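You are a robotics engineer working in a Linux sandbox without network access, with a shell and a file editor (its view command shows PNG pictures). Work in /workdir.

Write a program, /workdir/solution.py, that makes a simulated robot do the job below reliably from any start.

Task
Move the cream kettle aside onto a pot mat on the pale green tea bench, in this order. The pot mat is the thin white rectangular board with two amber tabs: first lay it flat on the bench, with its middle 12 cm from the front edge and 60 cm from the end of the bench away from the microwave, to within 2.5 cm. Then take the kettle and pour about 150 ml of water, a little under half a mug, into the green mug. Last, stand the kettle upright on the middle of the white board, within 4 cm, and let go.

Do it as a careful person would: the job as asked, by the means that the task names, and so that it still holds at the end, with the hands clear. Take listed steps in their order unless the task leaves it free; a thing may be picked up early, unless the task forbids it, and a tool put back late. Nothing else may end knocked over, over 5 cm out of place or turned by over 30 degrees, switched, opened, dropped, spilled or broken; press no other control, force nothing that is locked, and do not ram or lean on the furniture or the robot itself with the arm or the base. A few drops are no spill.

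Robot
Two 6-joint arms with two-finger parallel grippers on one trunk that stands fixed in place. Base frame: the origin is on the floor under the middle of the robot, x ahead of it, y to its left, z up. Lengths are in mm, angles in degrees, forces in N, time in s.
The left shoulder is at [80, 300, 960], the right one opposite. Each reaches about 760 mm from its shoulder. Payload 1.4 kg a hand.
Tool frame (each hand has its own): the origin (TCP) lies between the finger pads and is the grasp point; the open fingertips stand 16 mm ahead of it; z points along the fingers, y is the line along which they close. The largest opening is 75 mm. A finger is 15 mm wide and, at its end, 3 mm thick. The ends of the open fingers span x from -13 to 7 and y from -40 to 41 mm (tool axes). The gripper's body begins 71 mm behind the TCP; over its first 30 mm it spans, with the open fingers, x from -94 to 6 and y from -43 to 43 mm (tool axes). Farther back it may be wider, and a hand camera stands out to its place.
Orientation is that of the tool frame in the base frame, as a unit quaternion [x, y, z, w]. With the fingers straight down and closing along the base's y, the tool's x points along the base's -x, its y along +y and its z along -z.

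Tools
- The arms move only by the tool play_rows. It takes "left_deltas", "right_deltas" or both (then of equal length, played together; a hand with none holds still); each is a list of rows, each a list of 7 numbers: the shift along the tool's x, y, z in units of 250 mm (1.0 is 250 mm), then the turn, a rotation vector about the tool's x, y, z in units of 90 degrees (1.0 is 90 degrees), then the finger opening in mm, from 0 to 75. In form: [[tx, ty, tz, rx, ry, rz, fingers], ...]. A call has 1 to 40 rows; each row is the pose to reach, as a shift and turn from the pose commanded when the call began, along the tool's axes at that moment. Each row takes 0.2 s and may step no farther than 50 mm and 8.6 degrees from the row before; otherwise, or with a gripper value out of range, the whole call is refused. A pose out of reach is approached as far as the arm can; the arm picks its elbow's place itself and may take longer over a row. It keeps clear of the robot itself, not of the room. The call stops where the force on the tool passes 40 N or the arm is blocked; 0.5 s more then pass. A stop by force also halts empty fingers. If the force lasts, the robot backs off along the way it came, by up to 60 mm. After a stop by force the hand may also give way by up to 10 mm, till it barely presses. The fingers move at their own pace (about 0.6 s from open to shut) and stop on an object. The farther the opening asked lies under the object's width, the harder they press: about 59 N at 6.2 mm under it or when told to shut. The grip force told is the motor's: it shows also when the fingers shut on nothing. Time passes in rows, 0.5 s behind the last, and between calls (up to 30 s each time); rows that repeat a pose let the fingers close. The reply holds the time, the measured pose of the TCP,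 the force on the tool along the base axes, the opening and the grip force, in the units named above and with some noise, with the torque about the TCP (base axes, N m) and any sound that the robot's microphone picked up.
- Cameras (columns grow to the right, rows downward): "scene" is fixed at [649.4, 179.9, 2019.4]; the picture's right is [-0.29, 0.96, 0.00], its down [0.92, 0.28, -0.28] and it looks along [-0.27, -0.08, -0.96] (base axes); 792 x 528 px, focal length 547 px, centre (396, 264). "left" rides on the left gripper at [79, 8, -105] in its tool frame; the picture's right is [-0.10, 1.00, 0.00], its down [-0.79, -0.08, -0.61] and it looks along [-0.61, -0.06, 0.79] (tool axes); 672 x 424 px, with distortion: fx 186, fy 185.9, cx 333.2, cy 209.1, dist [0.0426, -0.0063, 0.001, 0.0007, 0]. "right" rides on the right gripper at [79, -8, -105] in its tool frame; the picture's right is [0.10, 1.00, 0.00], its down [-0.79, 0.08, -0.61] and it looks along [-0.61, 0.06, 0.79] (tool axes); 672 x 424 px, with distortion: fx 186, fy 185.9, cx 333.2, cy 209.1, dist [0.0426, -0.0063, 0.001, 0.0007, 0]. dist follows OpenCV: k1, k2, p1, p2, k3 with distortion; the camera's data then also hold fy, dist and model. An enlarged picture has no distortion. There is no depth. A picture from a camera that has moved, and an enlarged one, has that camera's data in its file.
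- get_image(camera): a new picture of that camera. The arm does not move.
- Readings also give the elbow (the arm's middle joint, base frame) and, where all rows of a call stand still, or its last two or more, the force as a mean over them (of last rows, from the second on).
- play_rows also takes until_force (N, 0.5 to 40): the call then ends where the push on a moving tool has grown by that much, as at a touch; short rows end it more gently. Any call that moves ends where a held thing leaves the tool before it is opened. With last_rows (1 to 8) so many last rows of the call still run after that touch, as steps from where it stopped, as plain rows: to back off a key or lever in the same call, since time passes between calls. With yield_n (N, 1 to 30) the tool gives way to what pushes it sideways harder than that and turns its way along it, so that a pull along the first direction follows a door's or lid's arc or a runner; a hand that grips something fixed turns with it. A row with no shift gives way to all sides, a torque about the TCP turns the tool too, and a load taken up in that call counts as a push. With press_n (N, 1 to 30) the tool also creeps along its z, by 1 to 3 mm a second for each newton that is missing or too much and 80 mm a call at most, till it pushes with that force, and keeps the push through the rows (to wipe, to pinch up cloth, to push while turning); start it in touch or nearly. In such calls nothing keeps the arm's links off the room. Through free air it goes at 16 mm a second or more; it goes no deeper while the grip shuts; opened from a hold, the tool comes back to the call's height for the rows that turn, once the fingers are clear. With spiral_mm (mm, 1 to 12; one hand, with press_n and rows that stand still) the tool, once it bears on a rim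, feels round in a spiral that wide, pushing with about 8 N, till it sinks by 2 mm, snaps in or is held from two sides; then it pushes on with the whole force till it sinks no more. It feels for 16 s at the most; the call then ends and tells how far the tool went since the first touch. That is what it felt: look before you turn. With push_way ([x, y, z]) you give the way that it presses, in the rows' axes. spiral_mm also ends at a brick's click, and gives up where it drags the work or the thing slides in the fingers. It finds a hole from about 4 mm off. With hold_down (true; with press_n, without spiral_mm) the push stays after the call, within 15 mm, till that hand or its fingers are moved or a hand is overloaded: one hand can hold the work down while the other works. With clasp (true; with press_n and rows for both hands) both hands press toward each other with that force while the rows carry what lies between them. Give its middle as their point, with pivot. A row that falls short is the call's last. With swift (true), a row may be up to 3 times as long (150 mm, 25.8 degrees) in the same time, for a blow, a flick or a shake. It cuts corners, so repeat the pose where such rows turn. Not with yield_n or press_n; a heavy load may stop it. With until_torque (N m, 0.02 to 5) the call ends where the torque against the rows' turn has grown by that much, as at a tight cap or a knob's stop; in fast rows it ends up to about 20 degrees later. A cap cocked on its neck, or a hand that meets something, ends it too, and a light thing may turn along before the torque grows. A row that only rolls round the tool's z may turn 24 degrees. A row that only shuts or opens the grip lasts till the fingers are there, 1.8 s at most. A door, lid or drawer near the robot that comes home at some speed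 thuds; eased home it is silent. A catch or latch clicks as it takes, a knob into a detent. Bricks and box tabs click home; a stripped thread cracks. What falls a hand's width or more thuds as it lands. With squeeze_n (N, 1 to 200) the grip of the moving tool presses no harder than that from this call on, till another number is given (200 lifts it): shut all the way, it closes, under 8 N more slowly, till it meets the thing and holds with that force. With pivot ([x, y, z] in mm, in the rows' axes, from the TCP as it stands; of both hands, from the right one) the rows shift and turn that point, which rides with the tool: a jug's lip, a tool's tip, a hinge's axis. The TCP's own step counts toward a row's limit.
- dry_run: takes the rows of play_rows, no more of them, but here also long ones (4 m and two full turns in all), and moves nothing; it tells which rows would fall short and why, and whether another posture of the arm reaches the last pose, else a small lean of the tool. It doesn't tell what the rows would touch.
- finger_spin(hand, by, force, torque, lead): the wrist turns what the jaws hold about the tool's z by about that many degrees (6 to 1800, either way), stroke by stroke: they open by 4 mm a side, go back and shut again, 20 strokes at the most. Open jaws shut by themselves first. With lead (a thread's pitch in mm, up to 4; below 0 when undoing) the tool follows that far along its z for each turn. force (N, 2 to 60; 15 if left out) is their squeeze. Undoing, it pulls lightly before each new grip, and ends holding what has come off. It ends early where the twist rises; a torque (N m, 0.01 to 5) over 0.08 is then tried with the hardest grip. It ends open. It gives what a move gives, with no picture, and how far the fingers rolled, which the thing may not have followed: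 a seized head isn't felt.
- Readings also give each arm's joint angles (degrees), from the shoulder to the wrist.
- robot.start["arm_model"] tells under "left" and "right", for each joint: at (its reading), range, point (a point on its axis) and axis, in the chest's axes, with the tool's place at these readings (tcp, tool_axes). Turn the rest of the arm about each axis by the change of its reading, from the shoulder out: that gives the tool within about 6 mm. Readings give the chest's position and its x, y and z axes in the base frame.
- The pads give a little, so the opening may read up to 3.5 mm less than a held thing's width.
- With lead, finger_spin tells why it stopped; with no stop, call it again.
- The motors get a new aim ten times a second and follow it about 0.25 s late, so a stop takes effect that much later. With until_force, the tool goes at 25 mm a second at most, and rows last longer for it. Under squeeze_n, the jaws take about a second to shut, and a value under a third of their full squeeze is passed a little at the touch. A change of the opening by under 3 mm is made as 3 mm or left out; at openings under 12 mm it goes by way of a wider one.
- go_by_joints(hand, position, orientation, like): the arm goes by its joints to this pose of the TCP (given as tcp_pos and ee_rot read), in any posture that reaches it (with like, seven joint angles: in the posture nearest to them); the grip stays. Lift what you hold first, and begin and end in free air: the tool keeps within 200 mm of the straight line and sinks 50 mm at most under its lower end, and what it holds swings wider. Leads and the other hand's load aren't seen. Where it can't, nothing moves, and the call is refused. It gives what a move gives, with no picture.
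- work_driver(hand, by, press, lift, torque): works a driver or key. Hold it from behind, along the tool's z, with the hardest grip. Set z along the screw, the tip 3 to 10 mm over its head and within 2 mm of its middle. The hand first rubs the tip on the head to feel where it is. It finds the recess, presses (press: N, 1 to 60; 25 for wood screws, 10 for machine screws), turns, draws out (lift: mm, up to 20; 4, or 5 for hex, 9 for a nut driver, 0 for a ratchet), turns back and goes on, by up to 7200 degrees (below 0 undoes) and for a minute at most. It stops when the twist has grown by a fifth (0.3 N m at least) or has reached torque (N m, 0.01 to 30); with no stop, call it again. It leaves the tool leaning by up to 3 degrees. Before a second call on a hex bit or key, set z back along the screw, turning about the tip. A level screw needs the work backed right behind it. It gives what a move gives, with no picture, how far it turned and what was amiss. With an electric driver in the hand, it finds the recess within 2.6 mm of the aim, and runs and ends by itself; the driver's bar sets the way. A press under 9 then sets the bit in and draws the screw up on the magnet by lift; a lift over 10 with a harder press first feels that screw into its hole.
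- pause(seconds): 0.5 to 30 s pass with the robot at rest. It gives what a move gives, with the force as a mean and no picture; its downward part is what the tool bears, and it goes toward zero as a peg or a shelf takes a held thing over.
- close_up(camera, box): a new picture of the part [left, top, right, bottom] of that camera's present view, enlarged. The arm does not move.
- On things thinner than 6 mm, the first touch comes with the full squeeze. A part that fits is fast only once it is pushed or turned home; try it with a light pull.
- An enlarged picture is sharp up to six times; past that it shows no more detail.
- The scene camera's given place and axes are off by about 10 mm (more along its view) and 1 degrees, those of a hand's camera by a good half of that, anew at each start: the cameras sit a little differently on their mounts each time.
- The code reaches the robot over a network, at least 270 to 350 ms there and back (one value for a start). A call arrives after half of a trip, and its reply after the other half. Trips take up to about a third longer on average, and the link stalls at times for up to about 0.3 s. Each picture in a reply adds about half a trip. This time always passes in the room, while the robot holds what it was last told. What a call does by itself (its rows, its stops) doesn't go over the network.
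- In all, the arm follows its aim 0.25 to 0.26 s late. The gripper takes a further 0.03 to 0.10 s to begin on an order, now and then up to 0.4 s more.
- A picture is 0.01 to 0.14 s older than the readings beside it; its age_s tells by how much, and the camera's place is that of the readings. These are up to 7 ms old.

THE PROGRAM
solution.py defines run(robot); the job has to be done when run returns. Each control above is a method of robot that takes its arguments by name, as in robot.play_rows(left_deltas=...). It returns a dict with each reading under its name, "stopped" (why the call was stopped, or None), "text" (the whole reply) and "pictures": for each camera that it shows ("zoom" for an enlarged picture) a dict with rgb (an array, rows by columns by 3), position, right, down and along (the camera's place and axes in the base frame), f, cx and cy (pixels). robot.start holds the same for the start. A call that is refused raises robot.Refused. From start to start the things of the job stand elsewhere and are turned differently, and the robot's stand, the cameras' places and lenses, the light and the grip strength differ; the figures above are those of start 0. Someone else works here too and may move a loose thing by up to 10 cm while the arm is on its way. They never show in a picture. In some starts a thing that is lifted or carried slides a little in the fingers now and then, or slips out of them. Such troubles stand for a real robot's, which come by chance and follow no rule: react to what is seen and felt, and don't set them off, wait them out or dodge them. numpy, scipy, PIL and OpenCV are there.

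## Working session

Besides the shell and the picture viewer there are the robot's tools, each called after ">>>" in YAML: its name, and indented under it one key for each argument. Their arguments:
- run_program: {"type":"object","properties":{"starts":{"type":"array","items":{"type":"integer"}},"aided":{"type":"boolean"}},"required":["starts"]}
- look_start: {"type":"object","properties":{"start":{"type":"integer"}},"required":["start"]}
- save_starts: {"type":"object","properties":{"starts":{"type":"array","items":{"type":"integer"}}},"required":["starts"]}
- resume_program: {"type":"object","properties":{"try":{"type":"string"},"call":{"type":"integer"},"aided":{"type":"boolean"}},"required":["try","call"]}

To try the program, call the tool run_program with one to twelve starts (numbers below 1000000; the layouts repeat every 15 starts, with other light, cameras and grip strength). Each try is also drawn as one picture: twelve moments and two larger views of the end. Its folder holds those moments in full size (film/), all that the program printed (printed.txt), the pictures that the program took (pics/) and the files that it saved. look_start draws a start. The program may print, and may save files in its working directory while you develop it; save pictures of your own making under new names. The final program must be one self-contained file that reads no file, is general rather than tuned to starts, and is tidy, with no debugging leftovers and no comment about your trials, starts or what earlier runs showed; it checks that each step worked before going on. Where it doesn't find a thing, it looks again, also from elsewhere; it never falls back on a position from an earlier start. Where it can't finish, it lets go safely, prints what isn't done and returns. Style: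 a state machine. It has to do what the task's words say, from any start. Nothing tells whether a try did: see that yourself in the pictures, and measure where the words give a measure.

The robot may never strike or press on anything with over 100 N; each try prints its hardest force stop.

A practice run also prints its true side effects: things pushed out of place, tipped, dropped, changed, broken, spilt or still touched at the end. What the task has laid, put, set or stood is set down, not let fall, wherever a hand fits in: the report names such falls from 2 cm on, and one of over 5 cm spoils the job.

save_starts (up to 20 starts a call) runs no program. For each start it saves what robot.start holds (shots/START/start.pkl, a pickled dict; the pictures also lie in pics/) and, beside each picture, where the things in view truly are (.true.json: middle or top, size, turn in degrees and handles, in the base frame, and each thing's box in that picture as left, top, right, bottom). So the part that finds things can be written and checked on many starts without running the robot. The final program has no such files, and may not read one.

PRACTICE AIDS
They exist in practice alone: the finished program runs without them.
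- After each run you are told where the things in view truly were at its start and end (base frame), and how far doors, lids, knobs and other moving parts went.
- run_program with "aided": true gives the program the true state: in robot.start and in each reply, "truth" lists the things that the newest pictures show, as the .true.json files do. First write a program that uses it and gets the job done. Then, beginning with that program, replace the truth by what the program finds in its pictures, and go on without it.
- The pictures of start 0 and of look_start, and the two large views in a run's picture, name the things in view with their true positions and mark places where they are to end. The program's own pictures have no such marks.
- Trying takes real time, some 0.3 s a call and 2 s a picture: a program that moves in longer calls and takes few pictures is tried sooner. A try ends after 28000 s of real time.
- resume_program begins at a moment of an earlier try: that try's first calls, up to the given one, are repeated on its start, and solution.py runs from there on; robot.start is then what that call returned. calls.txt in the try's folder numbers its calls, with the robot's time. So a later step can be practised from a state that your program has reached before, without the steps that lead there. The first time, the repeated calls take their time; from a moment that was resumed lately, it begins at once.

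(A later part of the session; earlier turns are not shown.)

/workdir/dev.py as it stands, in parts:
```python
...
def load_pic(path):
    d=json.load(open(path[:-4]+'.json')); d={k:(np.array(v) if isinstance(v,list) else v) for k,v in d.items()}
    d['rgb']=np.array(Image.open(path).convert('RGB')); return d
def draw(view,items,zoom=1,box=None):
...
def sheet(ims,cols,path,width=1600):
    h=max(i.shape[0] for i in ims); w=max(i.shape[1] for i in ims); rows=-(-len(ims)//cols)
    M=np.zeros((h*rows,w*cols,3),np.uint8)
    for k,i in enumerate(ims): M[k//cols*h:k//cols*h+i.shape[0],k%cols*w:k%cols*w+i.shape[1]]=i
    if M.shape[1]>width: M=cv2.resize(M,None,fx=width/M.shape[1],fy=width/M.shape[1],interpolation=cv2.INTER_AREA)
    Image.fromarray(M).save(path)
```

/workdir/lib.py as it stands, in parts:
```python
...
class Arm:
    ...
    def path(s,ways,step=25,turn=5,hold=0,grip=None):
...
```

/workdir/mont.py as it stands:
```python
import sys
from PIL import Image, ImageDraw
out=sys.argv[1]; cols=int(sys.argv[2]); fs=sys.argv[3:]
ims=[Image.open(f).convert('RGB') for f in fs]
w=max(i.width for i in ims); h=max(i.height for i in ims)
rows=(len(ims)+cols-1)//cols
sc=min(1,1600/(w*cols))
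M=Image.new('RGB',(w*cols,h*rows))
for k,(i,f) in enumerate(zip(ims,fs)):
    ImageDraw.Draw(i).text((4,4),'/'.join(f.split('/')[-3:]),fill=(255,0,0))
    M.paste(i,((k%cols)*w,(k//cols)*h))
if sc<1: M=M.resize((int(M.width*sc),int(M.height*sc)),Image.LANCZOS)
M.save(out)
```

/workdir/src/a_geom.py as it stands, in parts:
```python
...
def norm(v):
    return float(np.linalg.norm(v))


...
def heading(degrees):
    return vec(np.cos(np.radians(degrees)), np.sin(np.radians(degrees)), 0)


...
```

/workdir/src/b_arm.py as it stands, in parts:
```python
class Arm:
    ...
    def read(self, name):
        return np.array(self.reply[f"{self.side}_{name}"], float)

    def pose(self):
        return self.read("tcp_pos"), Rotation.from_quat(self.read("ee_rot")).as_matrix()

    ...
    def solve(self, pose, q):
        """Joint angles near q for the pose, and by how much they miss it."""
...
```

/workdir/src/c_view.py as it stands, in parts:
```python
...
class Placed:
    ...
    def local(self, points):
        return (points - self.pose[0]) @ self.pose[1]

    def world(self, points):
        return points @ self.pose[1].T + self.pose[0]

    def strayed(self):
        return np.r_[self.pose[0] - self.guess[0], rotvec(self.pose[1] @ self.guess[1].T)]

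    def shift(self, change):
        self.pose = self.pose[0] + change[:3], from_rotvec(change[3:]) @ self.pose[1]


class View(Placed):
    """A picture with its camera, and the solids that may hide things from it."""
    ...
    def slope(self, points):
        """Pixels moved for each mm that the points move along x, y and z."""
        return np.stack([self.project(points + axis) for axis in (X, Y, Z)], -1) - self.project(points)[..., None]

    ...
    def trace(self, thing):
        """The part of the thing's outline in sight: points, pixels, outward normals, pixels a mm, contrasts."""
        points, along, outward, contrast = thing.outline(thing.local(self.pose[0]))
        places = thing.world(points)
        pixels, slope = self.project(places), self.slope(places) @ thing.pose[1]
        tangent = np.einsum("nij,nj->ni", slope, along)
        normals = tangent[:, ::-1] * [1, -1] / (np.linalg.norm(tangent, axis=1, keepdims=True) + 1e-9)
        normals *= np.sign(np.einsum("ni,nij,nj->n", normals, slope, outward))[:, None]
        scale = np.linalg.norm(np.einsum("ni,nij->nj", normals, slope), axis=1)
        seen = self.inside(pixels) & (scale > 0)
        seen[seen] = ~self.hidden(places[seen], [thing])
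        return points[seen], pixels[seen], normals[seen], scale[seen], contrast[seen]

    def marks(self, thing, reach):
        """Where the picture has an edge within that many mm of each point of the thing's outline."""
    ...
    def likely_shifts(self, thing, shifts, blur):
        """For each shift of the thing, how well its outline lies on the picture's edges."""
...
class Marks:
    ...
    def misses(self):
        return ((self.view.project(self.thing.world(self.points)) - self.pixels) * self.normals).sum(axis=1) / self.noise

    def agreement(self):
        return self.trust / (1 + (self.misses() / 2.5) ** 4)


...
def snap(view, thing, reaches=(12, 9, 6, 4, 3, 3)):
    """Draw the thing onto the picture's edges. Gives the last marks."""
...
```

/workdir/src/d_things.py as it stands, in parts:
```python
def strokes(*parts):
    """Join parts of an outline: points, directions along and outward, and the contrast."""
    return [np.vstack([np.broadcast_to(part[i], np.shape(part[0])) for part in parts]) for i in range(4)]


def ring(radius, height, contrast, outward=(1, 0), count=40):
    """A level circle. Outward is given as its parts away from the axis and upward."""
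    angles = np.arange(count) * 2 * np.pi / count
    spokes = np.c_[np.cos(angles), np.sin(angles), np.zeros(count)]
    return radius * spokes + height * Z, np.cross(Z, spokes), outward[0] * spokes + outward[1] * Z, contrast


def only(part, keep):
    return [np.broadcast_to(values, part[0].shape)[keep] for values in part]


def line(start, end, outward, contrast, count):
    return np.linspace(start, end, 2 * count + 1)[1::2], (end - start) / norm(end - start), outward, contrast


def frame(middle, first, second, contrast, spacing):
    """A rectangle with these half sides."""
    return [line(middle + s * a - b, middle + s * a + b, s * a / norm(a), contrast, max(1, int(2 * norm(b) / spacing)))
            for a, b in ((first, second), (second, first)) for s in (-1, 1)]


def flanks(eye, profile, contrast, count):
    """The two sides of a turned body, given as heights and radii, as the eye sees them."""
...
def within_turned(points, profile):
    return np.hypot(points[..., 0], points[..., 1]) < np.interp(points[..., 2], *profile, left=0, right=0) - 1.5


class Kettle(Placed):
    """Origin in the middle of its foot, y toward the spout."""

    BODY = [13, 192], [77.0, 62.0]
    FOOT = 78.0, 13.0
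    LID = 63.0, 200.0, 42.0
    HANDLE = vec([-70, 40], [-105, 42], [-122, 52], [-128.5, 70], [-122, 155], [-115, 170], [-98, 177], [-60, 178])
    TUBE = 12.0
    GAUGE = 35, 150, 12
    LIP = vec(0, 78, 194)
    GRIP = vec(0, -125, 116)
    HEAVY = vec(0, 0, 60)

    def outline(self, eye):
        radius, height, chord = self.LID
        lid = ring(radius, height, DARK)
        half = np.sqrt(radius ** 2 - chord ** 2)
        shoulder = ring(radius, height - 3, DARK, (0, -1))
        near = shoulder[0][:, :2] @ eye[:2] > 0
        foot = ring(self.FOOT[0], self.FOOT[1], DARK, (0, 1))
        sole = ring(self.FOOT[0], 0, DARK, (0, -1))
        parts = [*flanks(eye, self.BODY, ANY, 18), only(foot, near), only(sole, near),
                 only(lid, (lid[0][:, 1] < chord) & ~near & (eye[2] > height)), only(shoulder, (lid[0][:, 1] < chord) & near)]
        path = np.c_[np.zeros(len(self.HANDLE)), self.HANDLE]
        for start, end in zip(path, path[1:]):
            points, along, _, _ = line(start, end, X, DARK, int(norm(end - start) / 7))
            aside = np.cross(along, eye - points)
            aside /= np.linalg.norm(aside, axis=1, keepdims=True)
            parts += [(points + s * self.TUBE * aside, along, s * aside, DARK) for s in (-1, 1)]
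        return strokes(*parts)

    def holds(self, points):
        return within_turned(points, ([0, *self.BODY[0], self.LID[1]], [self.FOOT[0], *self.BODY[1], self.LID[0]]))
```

View /workdir/tmp/m.png

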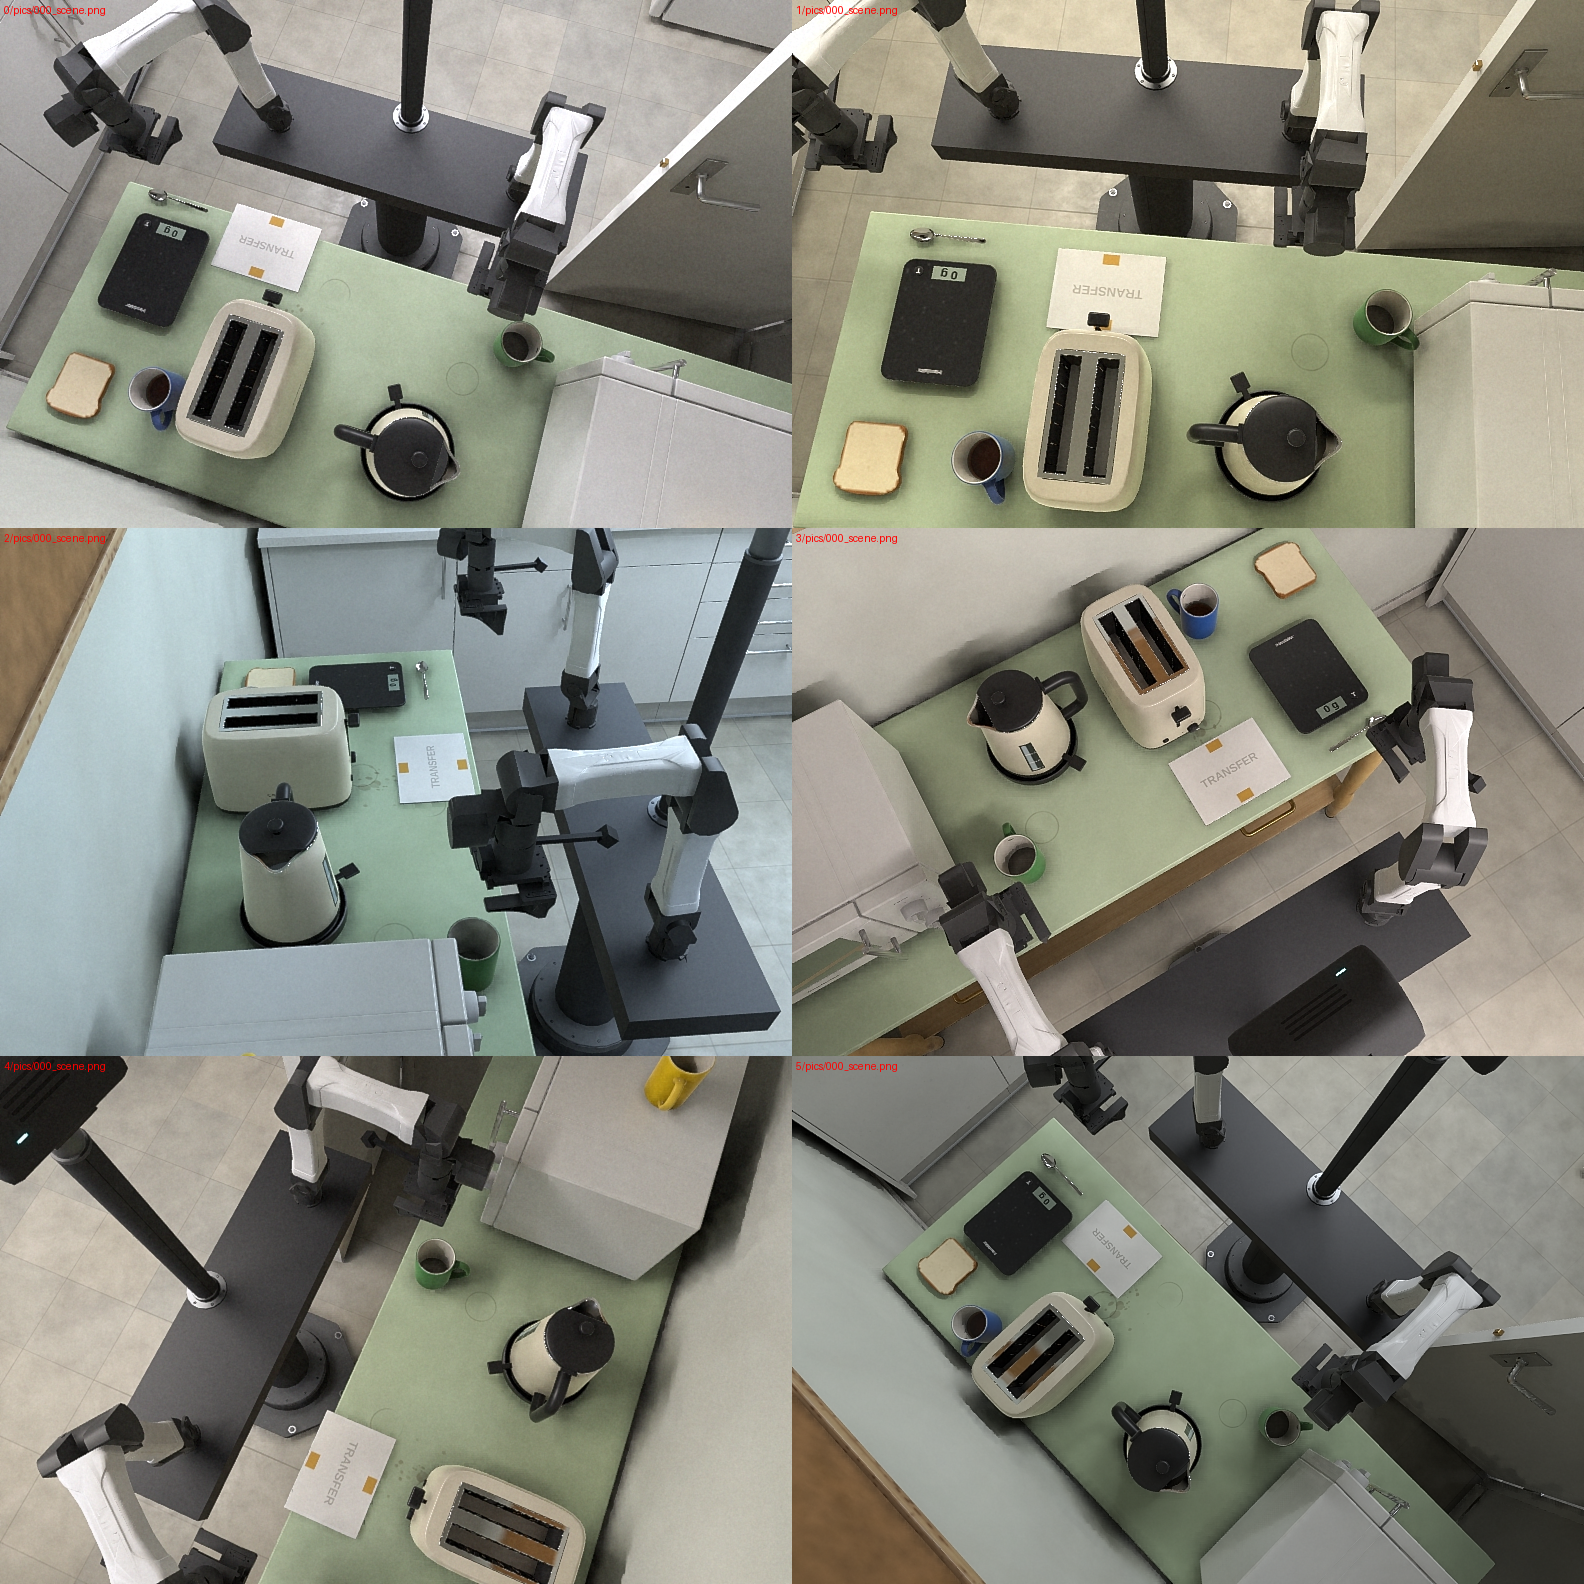

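```bash
cd /workdir && R=runs/019_start2/pics; python3 mont.py tmp/m.png 2 $R/003_left.png $R/006_left.png $R/010_left.png $R/014_left.png $R/019_right.png $R/022_zoom.png $R/075_left.png runs/019_start1/pics/019_right.png
```

```text
(no output)
```

View /workdir/tmp/m.png

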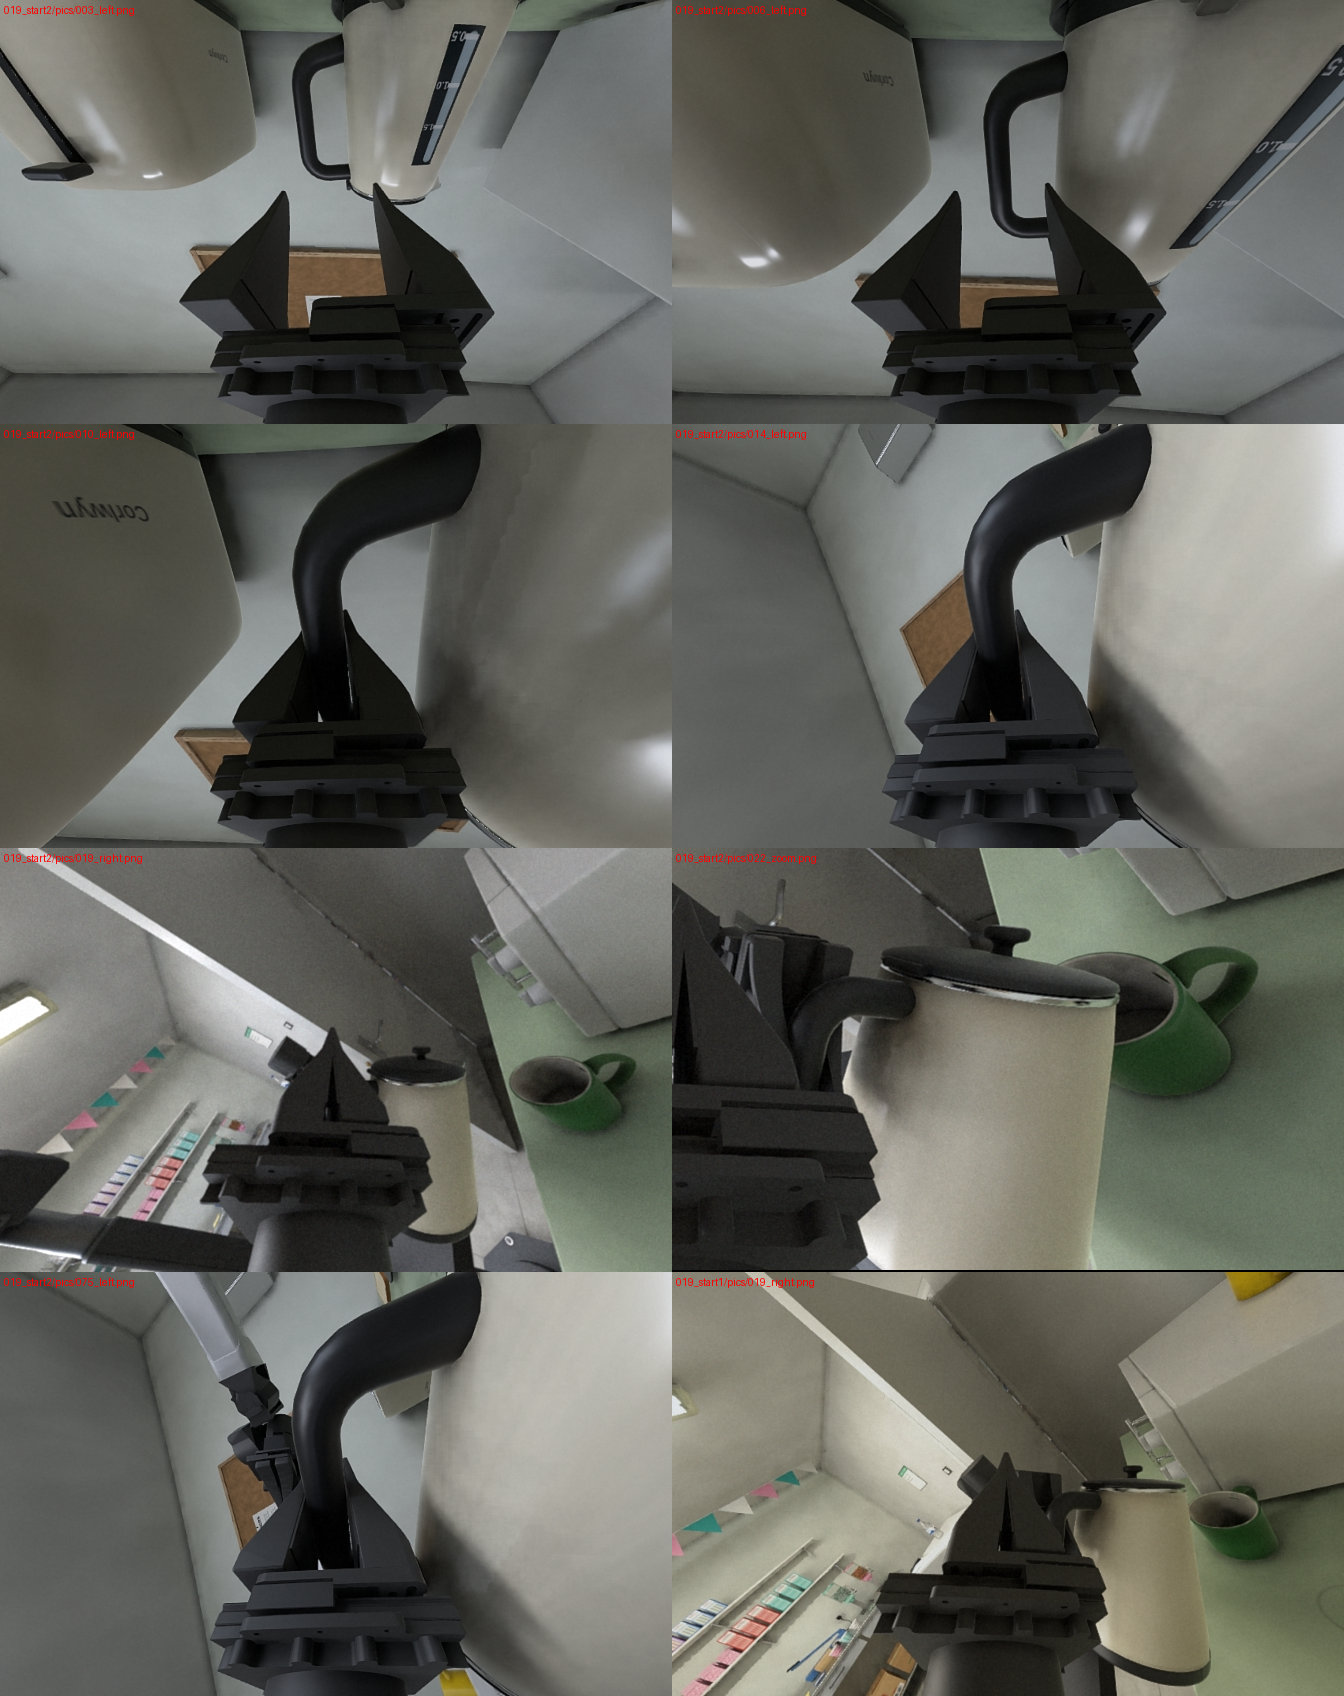

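```bash
cd /workdir && cat > tmp/crop.py <<'EOF'
import sys; sys.path.insert(0,'/workdir')
from dev import *
ims=[]
for f,box,z in [('runs/019_start2/pics/027_zoom.png',None,1),('runs/019_start2/pics/031_zoom.png',None,1),('runs/019_start2/pics/056_zoom.png',None,1),('runs/019_start2/pics/057_zoom.png',None,1),('runs/019_start1/pics/065_zoom.png',None,1),('runs/019_start1/pics/064_zoom.png',None,1)]:
    v=View(load_pic(f),(10,1)); ims.append(draw(v,[],z,box))
sheet(ims,3,'tmp/m.png',1800)
EOF
python3 tmp/crop.py; python3 - <<'EOF'
import pickle
for s in ('019_start1','019_start2','019_start13'):
    try:
        log=pickle.load(open(f'/workdir/runs/{s}/log.pkl','rb')); print(s,[(l['tag'],l['cam'][0]) for l in log])
    except Exception as e: print(s,e)
EOF
```

```text
019_start1 [('empty', 'r'), ('ready', 'r'), ('ready', 's'), ('pour72', 'r'), ('look72', 'r'), ('look72', 's'), ('pour76', 'r'), ('look76', 'r'), ('look76', 's'), ('pour79', 'r'), ('look79', 'r'), ('look79', 's'), ('pour82', 'r'), ('look82', 'r'), ('look82', 's'), ('pour84', 'r'), ('look84', 'r'), ('look84', 's'), ('pour86', 'r'), ('look86', 'r'), ('look86', 's')]
019_start2 [('empty', 'r'), ('ready', 'r'), ('ready', 's'), ('pour72', 'r'), ('look72', 'r'), ('look72', 's'), ('pour76', 'r'), ('look76', 'r'), ('look76', 's'), ('pour79', 'r'), ('look79', 'r'), ('look79', 's'), ('pour82', 'r'), ('look82', 'r'), ('look82', 's'), ('pour84', 'r'), ('look84', 'r'), ('look84', 's'), ('pour86', 'r'), ('look86', 'r'), ('look86', 's')]
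019_start13 [('empty', 'r'), ('ready', 'r'), ('ready', 's'), ('pour72', 'r'), ('look72', 'r'), ('look72', 's'), ('pour76', 'r'), ('look76', 'r'), ('look76', 's'), ('pour79', 'r'), ('look79', 'r'), ('look79', 's'), ('pour82', 'r'), ('look82', 'r'), ('look82', 's'), ('pour84', 'r'), ('look84', 'r'), ('look84', 's'), ('pour86', 'r'), ('look86', 'r'), ('look86', 's')]
```

View /workdir/tmp/m.png

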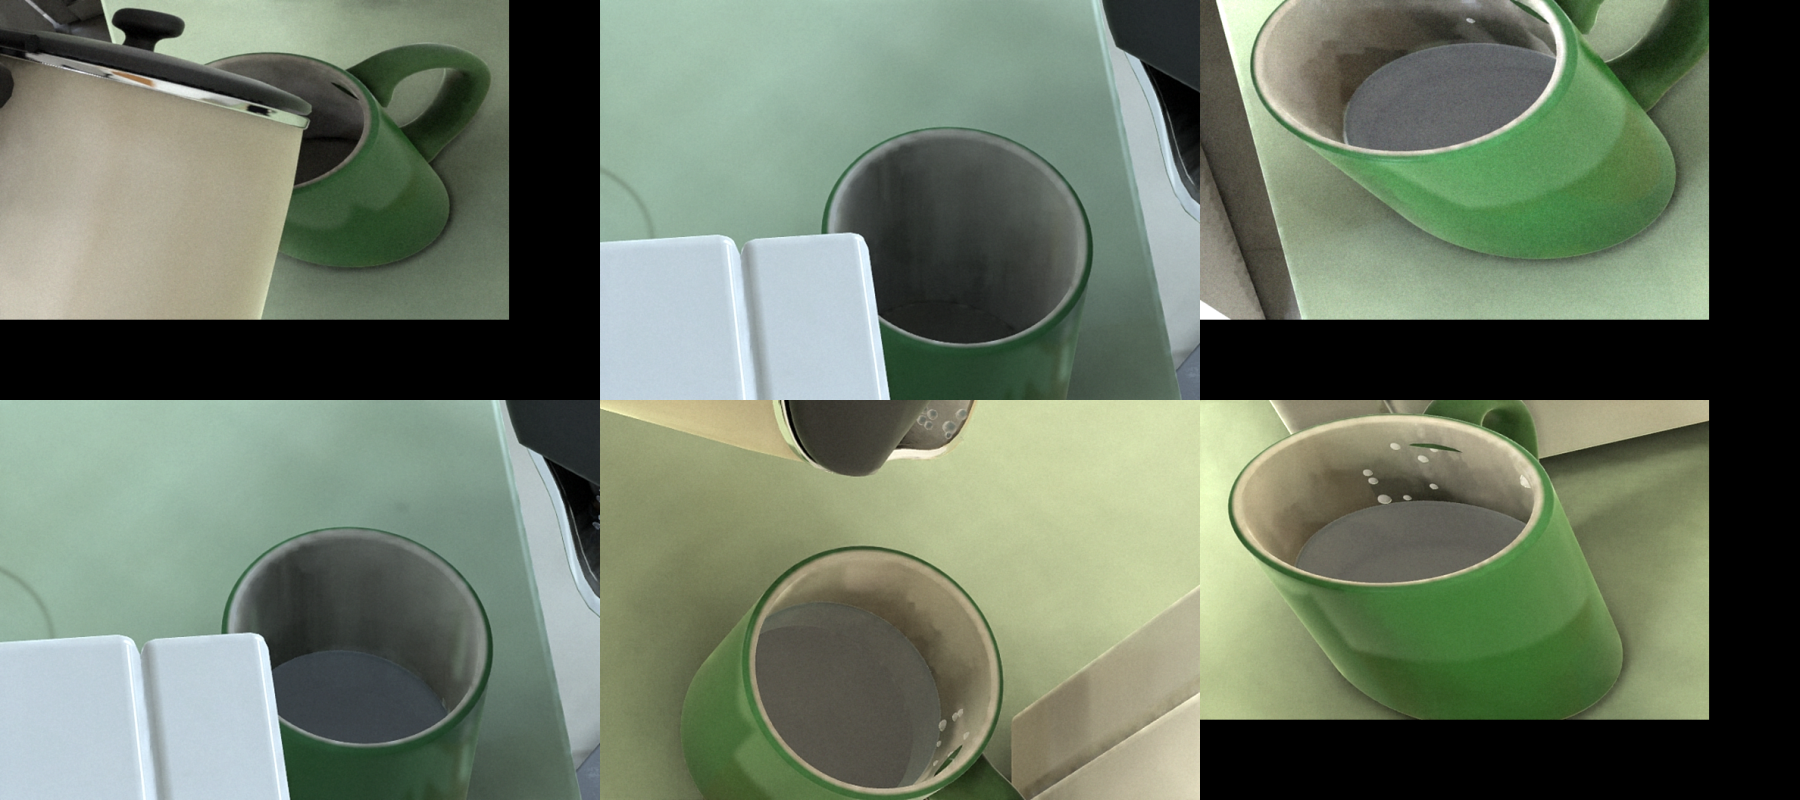

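```bash
cd /workdir && python3 - <<'EOF'
s=open('src/d_things.py').read()
s=s[:s.index('class Kettle')]
s+='''class Kettle(Placed):
    """Origin in the middle of its foot, y toward the spout."""

    HEIGHTS = vec(13, 100, 190)
    RADII = vec(76.0, 69.0, 61.0)
    FOOT = vec(78.0, 13.0, 77.0, 0.0)                  # radius and height of its upper and its lower edge
    LID = vec(62.0, 199.0, 62.0, 196.5, 42.0)          # the same, and where it ends at the spout
    HANDLE = vec([-76, 33], [-105, 42], [-122, 52], [-128.5, 70], [-122, 155], [-115, 170], [-98, 177], [-66, 178])
    TUBE = vec(12.0)
    GAUGE = vec(76.0, 35.0, 66.5, 155.0, 12.0)         # radius and height of its ends, half its width
    SPOUT = vec(24.0, 56.0, 194.0, 7.0, 76.0, 194.0)
    LIP = vec(0, 78, 194)
    GRIP = vec(0, -125, 116)
    HEAVY = vec(0, 0, 60)

    def outline(self, eye):
        lid, shoulder = ring(*self.LID[:2], DARK), ring(*self.LID[2:4], DARK, (0, -1))
        foot, sole = ring(*self.FOOT[:2], DARK, (0, 1)), ring(*self.FOOT[2:], DARK, (0, -1))
        near, round_ = lid[0][:, :2] @ eye[:2] > 0, lid[0][:, 1] < 40
        from_above = eye[2] > self.LID[1] + 30
        parts = [*flanks(eye, (self.HEIGHTS, self.RADII), ANY, 18), only(foot, near), only(sole, near),
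                 only(lid, round_ & ~near & from_above), only(shoulder, round_ & near)]
        if eye[0] < -100:
            low, high = vec(-self.GAUGE[0], 0, self.GAUGE[1]), vec(-self.GAUGE[2], 0, self.GAUGE[3])
            parts += frame((low + high) / 2, (high - low) / 2, self.GAUGE[4] * Y, DARK, 7)
        if from_above:
            parts += [line(self.SPOUT[:3] * [s, 1, 1], self.SPOUT[3:] * [s, 1, 1], s * X + Y, ANY, 4) for s in (-1, 1)]
        path = np.c_[np.zeros(len(self.HANDLE)), self.HANDLE]
        for start, end, count in zip(path, path[1:], (5, 3, 3, 12, 2, 2, 4)):
            points, along, _, _ = line(start, end, X, DARK, count)
            sight = np.cross(np.cross(along, eye - points), along)
            sine = self.TUBE / np.linalg.norm(sight, axis=1, keepdims=True)
            sight *= sine / self.TUBE
            aside = np.cross(along, sight) * np.sqrt(np.maximum(1 - sine ** 2, 0))
            parts += [(points + self.TUBE * (s * aside + sine * sight), along, s * aside, DARK) for s in (-1, 1)]
        return strokes(*parts)

    def holds(self, points):
        return within_turned(points, ([0, *self.HEIGHTS, 198], [77, *self.RADII, 60]))


class Mug(Placed):
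    """Origin in the middle of its foot."""

    HEIGHTS = vec(8, 50, 92)
    RADII = vec(37.5, 38.5, 39.0)
    LINING = vec(36.8, 95.0)                           # radius and height of the white lining's edge
    RIM = vec(39.0, 93.5)
    SOLE = vec(36.0, 2.0)

    def outline(self, eye):
        rim, sole = ring(*self.RIM, GREEN, count=32), ring(*self.SOLE, GREEN, count=32)
        facing = rim[0][:, :2] @ eye[:2] / self.RIM[0] - self.RIM[0]
        return strokes(ring(*self.LINING, -GREEN, count=32), only(rim, facing < 0), only(sole, facing > 40),
                       *flanks(eye, (self.HEIGHTS, self.RADII), GREEN, 10))

    def holds(self, points):
        return within_turned(points, ([4, 92], [35, 37]))
'''
open('src/d_things.py','w').write(s)
EOF
cat > tmp/data.py <<'EOF'
import sys; sys.path.insert(0,'/workdir')
from dev import *
import pickle
from tmp.lay import LAY
def zooms(run):
    log=pickle.load(open(f'/workdir/runs/{run}/log.pkl','rb'))
    fs=[f for f in sorted(glob.glob(f'/workdir/runs/{run}/pics/*_zoom.png'))][-len(log):]
    return [dict(l,file=f) for l,f in zip(log,fs)]
def grid(view,reach,step,axes=None):
    g=np.arange(-reach,reach+.1,step); a,b=axes
    return (g[:,None,None]*a+g[None,:,None]*b).reshape(-1,3)
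def locate(view,thing,reach=40,axes=None,tries=4,step=4):
    if axes is None:
        d=thing.pose[0]+thing.pose[1][:,2]*80-view.pose[0]; d/=norm(d); a=np.cross(d,view.pose[1][:,1]); a/=norm(a); axes=a,np.cross(d,a)
    sh=grid(view,reach,step,axes); sc=view.likely_shifts(thing,sh,step*.75); start=thing.pose; best=None
    for _ in range(tries):
        s=sh[sc.argmax()]; sc=np.where(np.linalg.norm(sh-s,axis=1)<10,-9,sc)
        thing.pose=start[0]+s,start[1]; m=snap(view,thing)
        if m is None: continue
        a=m.agreement().mean()
        if best is None or a>best[0]: best=a,thing.pose,m
    if best is None: thing.pose=start; return None
    thing.pose=best[1]; return best[2]
EOF
cat > tmp/t2.py <<'EOF'
from data import *
ims=[]; items=[]
for run,st in (('019_start1',1),('019_start2',2),('019_start13',13)):
    K0=np.array(LAY[st]['kettle'][0]['handles'][0])+[0,125,-113]
    fs=sorted(glob.glob(f'/workdir/runs/{run}/pics/*_left.png'))
    L=[(f,(K0,np.eye(3))) for f in (fs[1],glob.glob(f'/workdir/runs/{run}/pics/00?_zoom.png')[0],fs[2])]
    Zs=zooms(run); L+=[(z['file'],z['k']) for z in Zs if z['tag']=='ready']
    for f,k in L:
        v=View(load_pic(f),(10,1)); K=Kettle(k,[20,20,20,3,3,3]); m=locate(v,K,40,tries=6)
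        print(len(items),f[14:],K.strayed(),None if m is None else (m.agreement().mean().round(2),len(m.points)))
        ims.append(cv2.resize(draw(v,[m]),(600,400),interpolation=cv2.INTER_AREA)); items.append((f,K.pose))
sheet(ims,3,'/workdir/tmp/m.png',1800); pickle.dump(items,open('/workdir/tmp/kfit.pkl','wb'))
EOF
cd tmp && python3 t2.py
```

```text
0 019_start1/pics/002_left.png [  4.1   4.    3.1   2.4   5.2 -10.6] (np.float64(0.6), 163)
1 019_start1/pics/004_zoom.png [  4.5   4.3   3.2   2.5   5.  -10.2] (np.float64(0.6), 164)
2 019_start1/pics/006_left.png [ 6.2  3.1  7.8  1.9  3.  -2.5] (np.float64(0.59), 164)
3 019_start1/pics/022_zoom.png [-12.8   5.8  17.4  -0.8   2.1  -0.3] (np.float64(0.58), 126)
4 019_start1/pics/023_zoom.png [ 13.8  -1.1 -29.8  -0.4  -1.2  -0.2] (np.float64(0.69), 172)
5 019_start2/pics/003_left.png [-13.6   5.7   7.6   2.    3.3  -8.8] (np.float64(0.6), 164)
6 019_start2/pics/004_zoom.png [-15.6   4.8   7.3   1.6   4.   -8.5] (np.float64(0.6), 165)
7 019_start2/pics/006_left.png [-6.8  3.1 10.   2.3 -0.2 -3. ] (np.float64(0.52), 164)
8 019_start2/pics/022_zoom.png [-3.   6.8 14.1 -3.8  0.1  2.3] (np.float64(0.48), 130)
9 019_start2/pics/023_zoom.png [-23.2   2.3 -13.6  -1.9  -1.4  -3.1] (np.float64(0.52), 215)
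10 019_start13/pics/003_left.png [  5.3  -2.6  -9.2   1.1   4.1 -10.7] (np.float64(0.61), 148)
11 019_start13/pics/004_zoom.png [  1.   -4.2 -10.    0.4   5.5 -10.3] (np.float64(0.6), 151)
12 019_start13/pics/006_left.png [ 3.9 -6.3 -6.  -0.6  4.  -3.3] (np.float64(0.6), 160)
13 019_start13/pics/022_zoom.png [-12.6  -5.5   8.6  -1.4   4.6  -1.4] (np.float64(0.55), 149)
14 019_start13/pics/023_zoom.png [  3.4   5.  -12.1  -0.3  -0.1  -0.6] (np.float64(0.68), 150)
```

View /workdir/tmp/m.png

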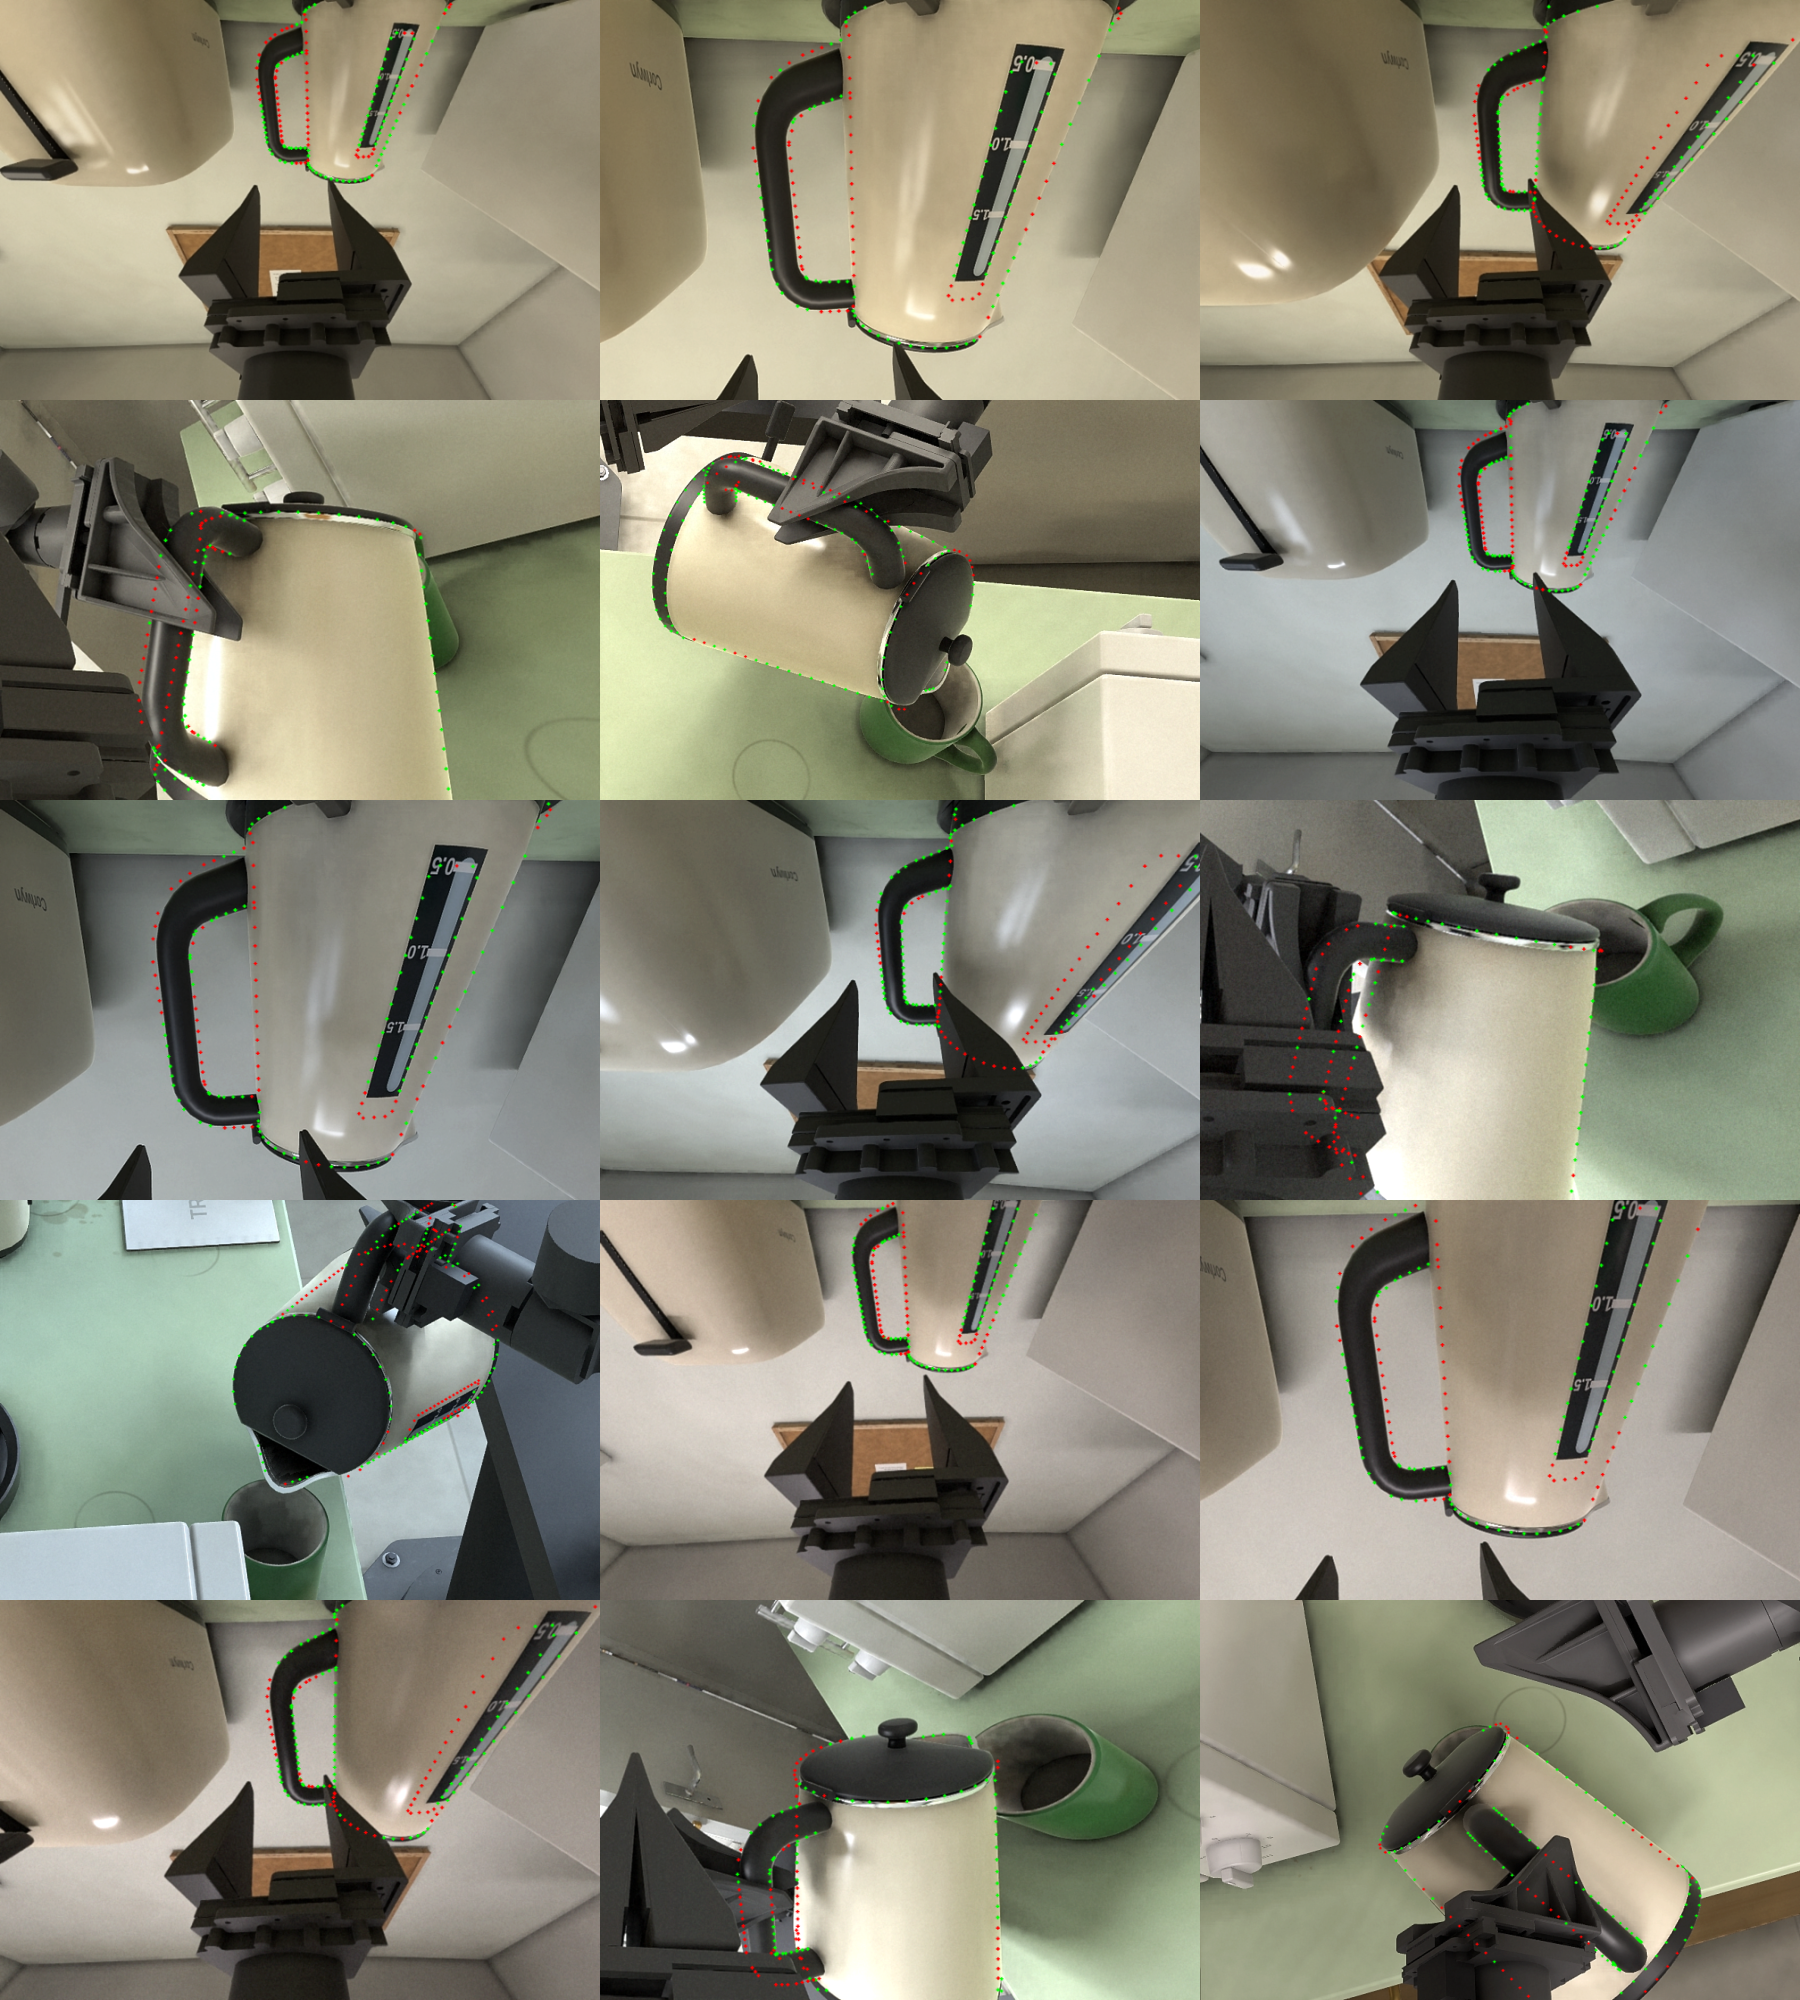

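```bash
cd /workdir && python3 - <<'EOF'
s=open('src/d_things.py').read()
s=s.replace("TUBE = vec(12.0)","TUBE = vec(10.5, 1.2)                              # half its thickness, and how much wider it is")
s=s.replace("GAUGE = vec(76.0, 35.0, 66.5, 155.0, 12.0)         # radius and height of its ends, half its width","GAUGE = vec(76.0, 35.0, 66.5, 148.0, 12.0, 168.0)  # radius and height of its ends, half its width, bearing")
old=s[s.index("        if eye[0] < -100:"):s.index("        if from_above:")]
new='''        front = heading(self.GAUGE[5])
        if eye @ front > max(90, 0.25 * norm(eye)):
            low, high = self.GAUGE[0] * front + self.GAUGE[1] * Z, self.GAUGE[2] * front + self.GAUGE[3] * Z
            parts += frame((low + high) / 2, (high - low) / 2, self.GAUGE[4] * np.cross(Z, front), DARK, 7)
'''
s=s.replace(old,new)
old=s[s.index("        path = np.c_[np.zeros(len(self.HANDLE))"):s.index("        return strokes(*parts)")]
new='''        path, wide = np.c_[np.zeros(len(self.HANDLE)), self.HANDLE], vec(self.TUBE[1], 1, 1)
        for start, end, count in zip(path, path[1:], (5, 3, 3, 12, 2, 2, 4)):
            points, along, _, _ = line(start, end, X, DARK, count)
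            sight = np.cross(np.cross(along, eye / wide - points), along)
            distance = np.maximum(np.linalg.norm(sight, axis=1, keepdims=True), self.TUBE[0] + 1)
            sight, sine = sight / distance, self.TUBE[0] / distance
            aside = np.cross(along, sight) * np.sqrt(1 - sine ** 2)
            parts += [((points + self.TUBE[0] * (s * aside + sine * sight)) * wide, along, s * aside, DARK) for s in (-1, 1)]
'''
s=s.replace(old,new)
open('src/d_things.py','w').write(s)
EOF
cat > tmp/calib.py <<'EOF'
from data import *
def calibrate(cls,pairs,names,sig,rounds,extra=None,reaches=None):
    get=lambda: np.concatenate([getattr(cls,n).ravel() for n in names])
    def put(x):
        i=0
        for n in names:
            a=getattr(cls,n); setattr(cls,n,x[i:i+a.size].reshape(a.shape).copy()); i+=a.size
    x0=get(); sig=np.concatenate([np.broadcast_to(sig.get(n,3.),getattr(cls,n).shape).ravel() for n in names]); n=len(x0)
    for it in range(rounds):
        reach=reaches[min(it,len(reaches)-1)]
        x=get(); N=n+6*len(pairs); H=np.zeros((N,N)); g=np.zeros(N)
        H[range(n),range(n)]=1/sig**2; g[:n]=(x-x0)/sig**2; tot=[]
        if extra:
            r=extra(); J=np.zeros((len(r),n))
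            for j in range(n): y=x.copy(); y[j]+=1e-3; put(y); J[:,j]=(extra()-r)/1e-3
            put(x); H[:n,:n]+=J.T@J; g[:n]+=J.T@r
        for k,(v,K) in enumerate(pairs):
            o=n+6*k; d=K.doubt+1e-4; H[range(o,o+6),range(o,o+6)]+=1/d**2; g[o:o+6]+=K.strayed()/d**2
            m=v.marks(K,reach)
            if m is None: continue
            eye=K.local(v.pose[0]); P=K.outline(eye)[0]; idx=np.linalg.norm(m.points[:,None]-P,axis=2).argmin(1)
            pl=K.world(m.points); sl=np.einsum('ni,nij->nj',m.normals,v.slope(pl))/m.noise[:,None]; r=m.misses()
            J=np.zeros((len(r),N))
            for j in range(n):
                y=x.copy(); y[j]+=1e-4; put(y); Q=K.outline(eye)[0]
                if len(Q)==len(P): J[:,j]=(((Q-P)[idx]/1e-4)@K.pose[1].T*sl).sum(1)
            put(x); J[:,o:o+6]=np.c_[sl,np.radians(np.cross(pl-K.pose[0],sl))]
            w=.3*m.trust/(1+(r/reach)**2)**2; H+=(J.T*w)@J; g+=(J.T*w)@r; tot.append(m.agreement().mean())
        d=-np.linalg.solve(H,g); put(x+d[:n])
        for k,(v,K) in enumerate(pairs): K.shift(d[n+6*k:n+6*k+6])
    print('agreement',np.mean(tot).round(3))
    for nme in names: print(nme,getattr(cls,nme).round(2).tolist())
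EOF
cat > tmp/t3.py <<'EOF'
from calib import *
pairs=[]
for run,st in (('019_start1',1),('019_start2',2),('019_start13',13)):
    K0=np.array(LAY[st]['kettle'][0]['handles'][0])+[0,125,-113]
    fs=sorted(glob.glob(f'/workdir/runs/{run}/pics/*_left.png'))
    L=[(f,(K0,np.eye(3))) for f in (glob.glob(f'/workdir/runs/{run}/pics/00?_zoom.png')[0],fs[2])]
    Zs=zooms(run); L+=[(z['file'],z['k']) for z in Zs if z['tag']=='ready']
    for f,k in L:
        v=View(load_pic(f),(10,1)); K=Kettle(k,[15,15,15,1.5,1.5,1.5]); m=locate(v,K,40,tries=6); pairs.append((v,K))
def extra():
    H=Kettle.HANDLE; y=np.interp(113,H[3:5,1],H[3:5,0])
    return np.array([(y+125)/.5,(Kettle.FOOT[0]-78)/.2,(Kettle.FOOT[3]-0)/.5,(Kettle.LID[3]-196.5)/1])
calibrate(Kettle,pairs,['RADII','FOOT','LID','HANDLE','TUBE','GAUGE','SPOUT'],{'TUBE':[2,.2],'GAUGE':[3,8,3,8,2,8],'HANDLE':2.5},30,extra,[10]*6+[7]*6+[5]*6+[3])
ims=[]
for v,K in pairs:
    m=v.marks(K,3); print(K.strayed(),m.agreement().mean().round(2)); ims.append(cv2.resize(draw(v,[m]),(600,400),interpolation=cv2.INTER_AREA))
sheet(ims,4,'/workdir/tmp/m.png',2000)
EOF
cd tmp && time python3 t3.py
```

```text
agreement 0.747
RADII [78.36, 68.96, 58.99]
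FOOT [78.13, 14.66, 78.64, 0.48]
LID [59.22, 196.12, 58.73, 194.53, 42.0]
HANDLE [[-75.71, 34.1], [-108.53, 42.73], [-121.7, 51.83], [-127.9, 66.95], [-122.85, 156.62], [-115.14, 171.3], [-98.94, 179.98], [-66.08, 177.13]]
TUBE [11.25, 0.99]
GAUGE [77.28, 33.22, 64.37, 143.55, 11.87, 165.07]
SPOUT [21.79, 55.28, 196.81, 8.09, 76.03, 191.37]
[6.3 1.  4.  2.7 0.9 2.6] 0.87
[19.3  5.1  7.2  2.8 -0.2 -5. ] 0.76
[-12.6   7.1  19.8   1.2   2.7  -0.7] 0.69
[ 18.3  -0.4 -14.9   1.6  -0.8  -0.7] 0.77
[-11.5   2.4   8.6   2.1  -0.7   4. ] 0.85
[-2.4  3.1  9.   2.2 -1.9 -2.2] 0.78
[ 0.9 13.6 21.9  2.9 -0.6 -0.1] 0.55
[-13.   14.4  13.7  -0.8   1.3   0.7] 0.59
[ 2.1 -7.8 -9.6  0.6  1.2  2.9] 0.89
[18.4 -4.2 -6.7  0.3  0.4 -5.9] 0.76
[-11.3  -3.2  10.7   0.2   5.4  -1.8] 0.66
[ 2.3  4.7  1.2  1.1 -1.3 -0.4] 0.83
real	0m26.779s
user	0m48.235s
sys	0m0.166s
```

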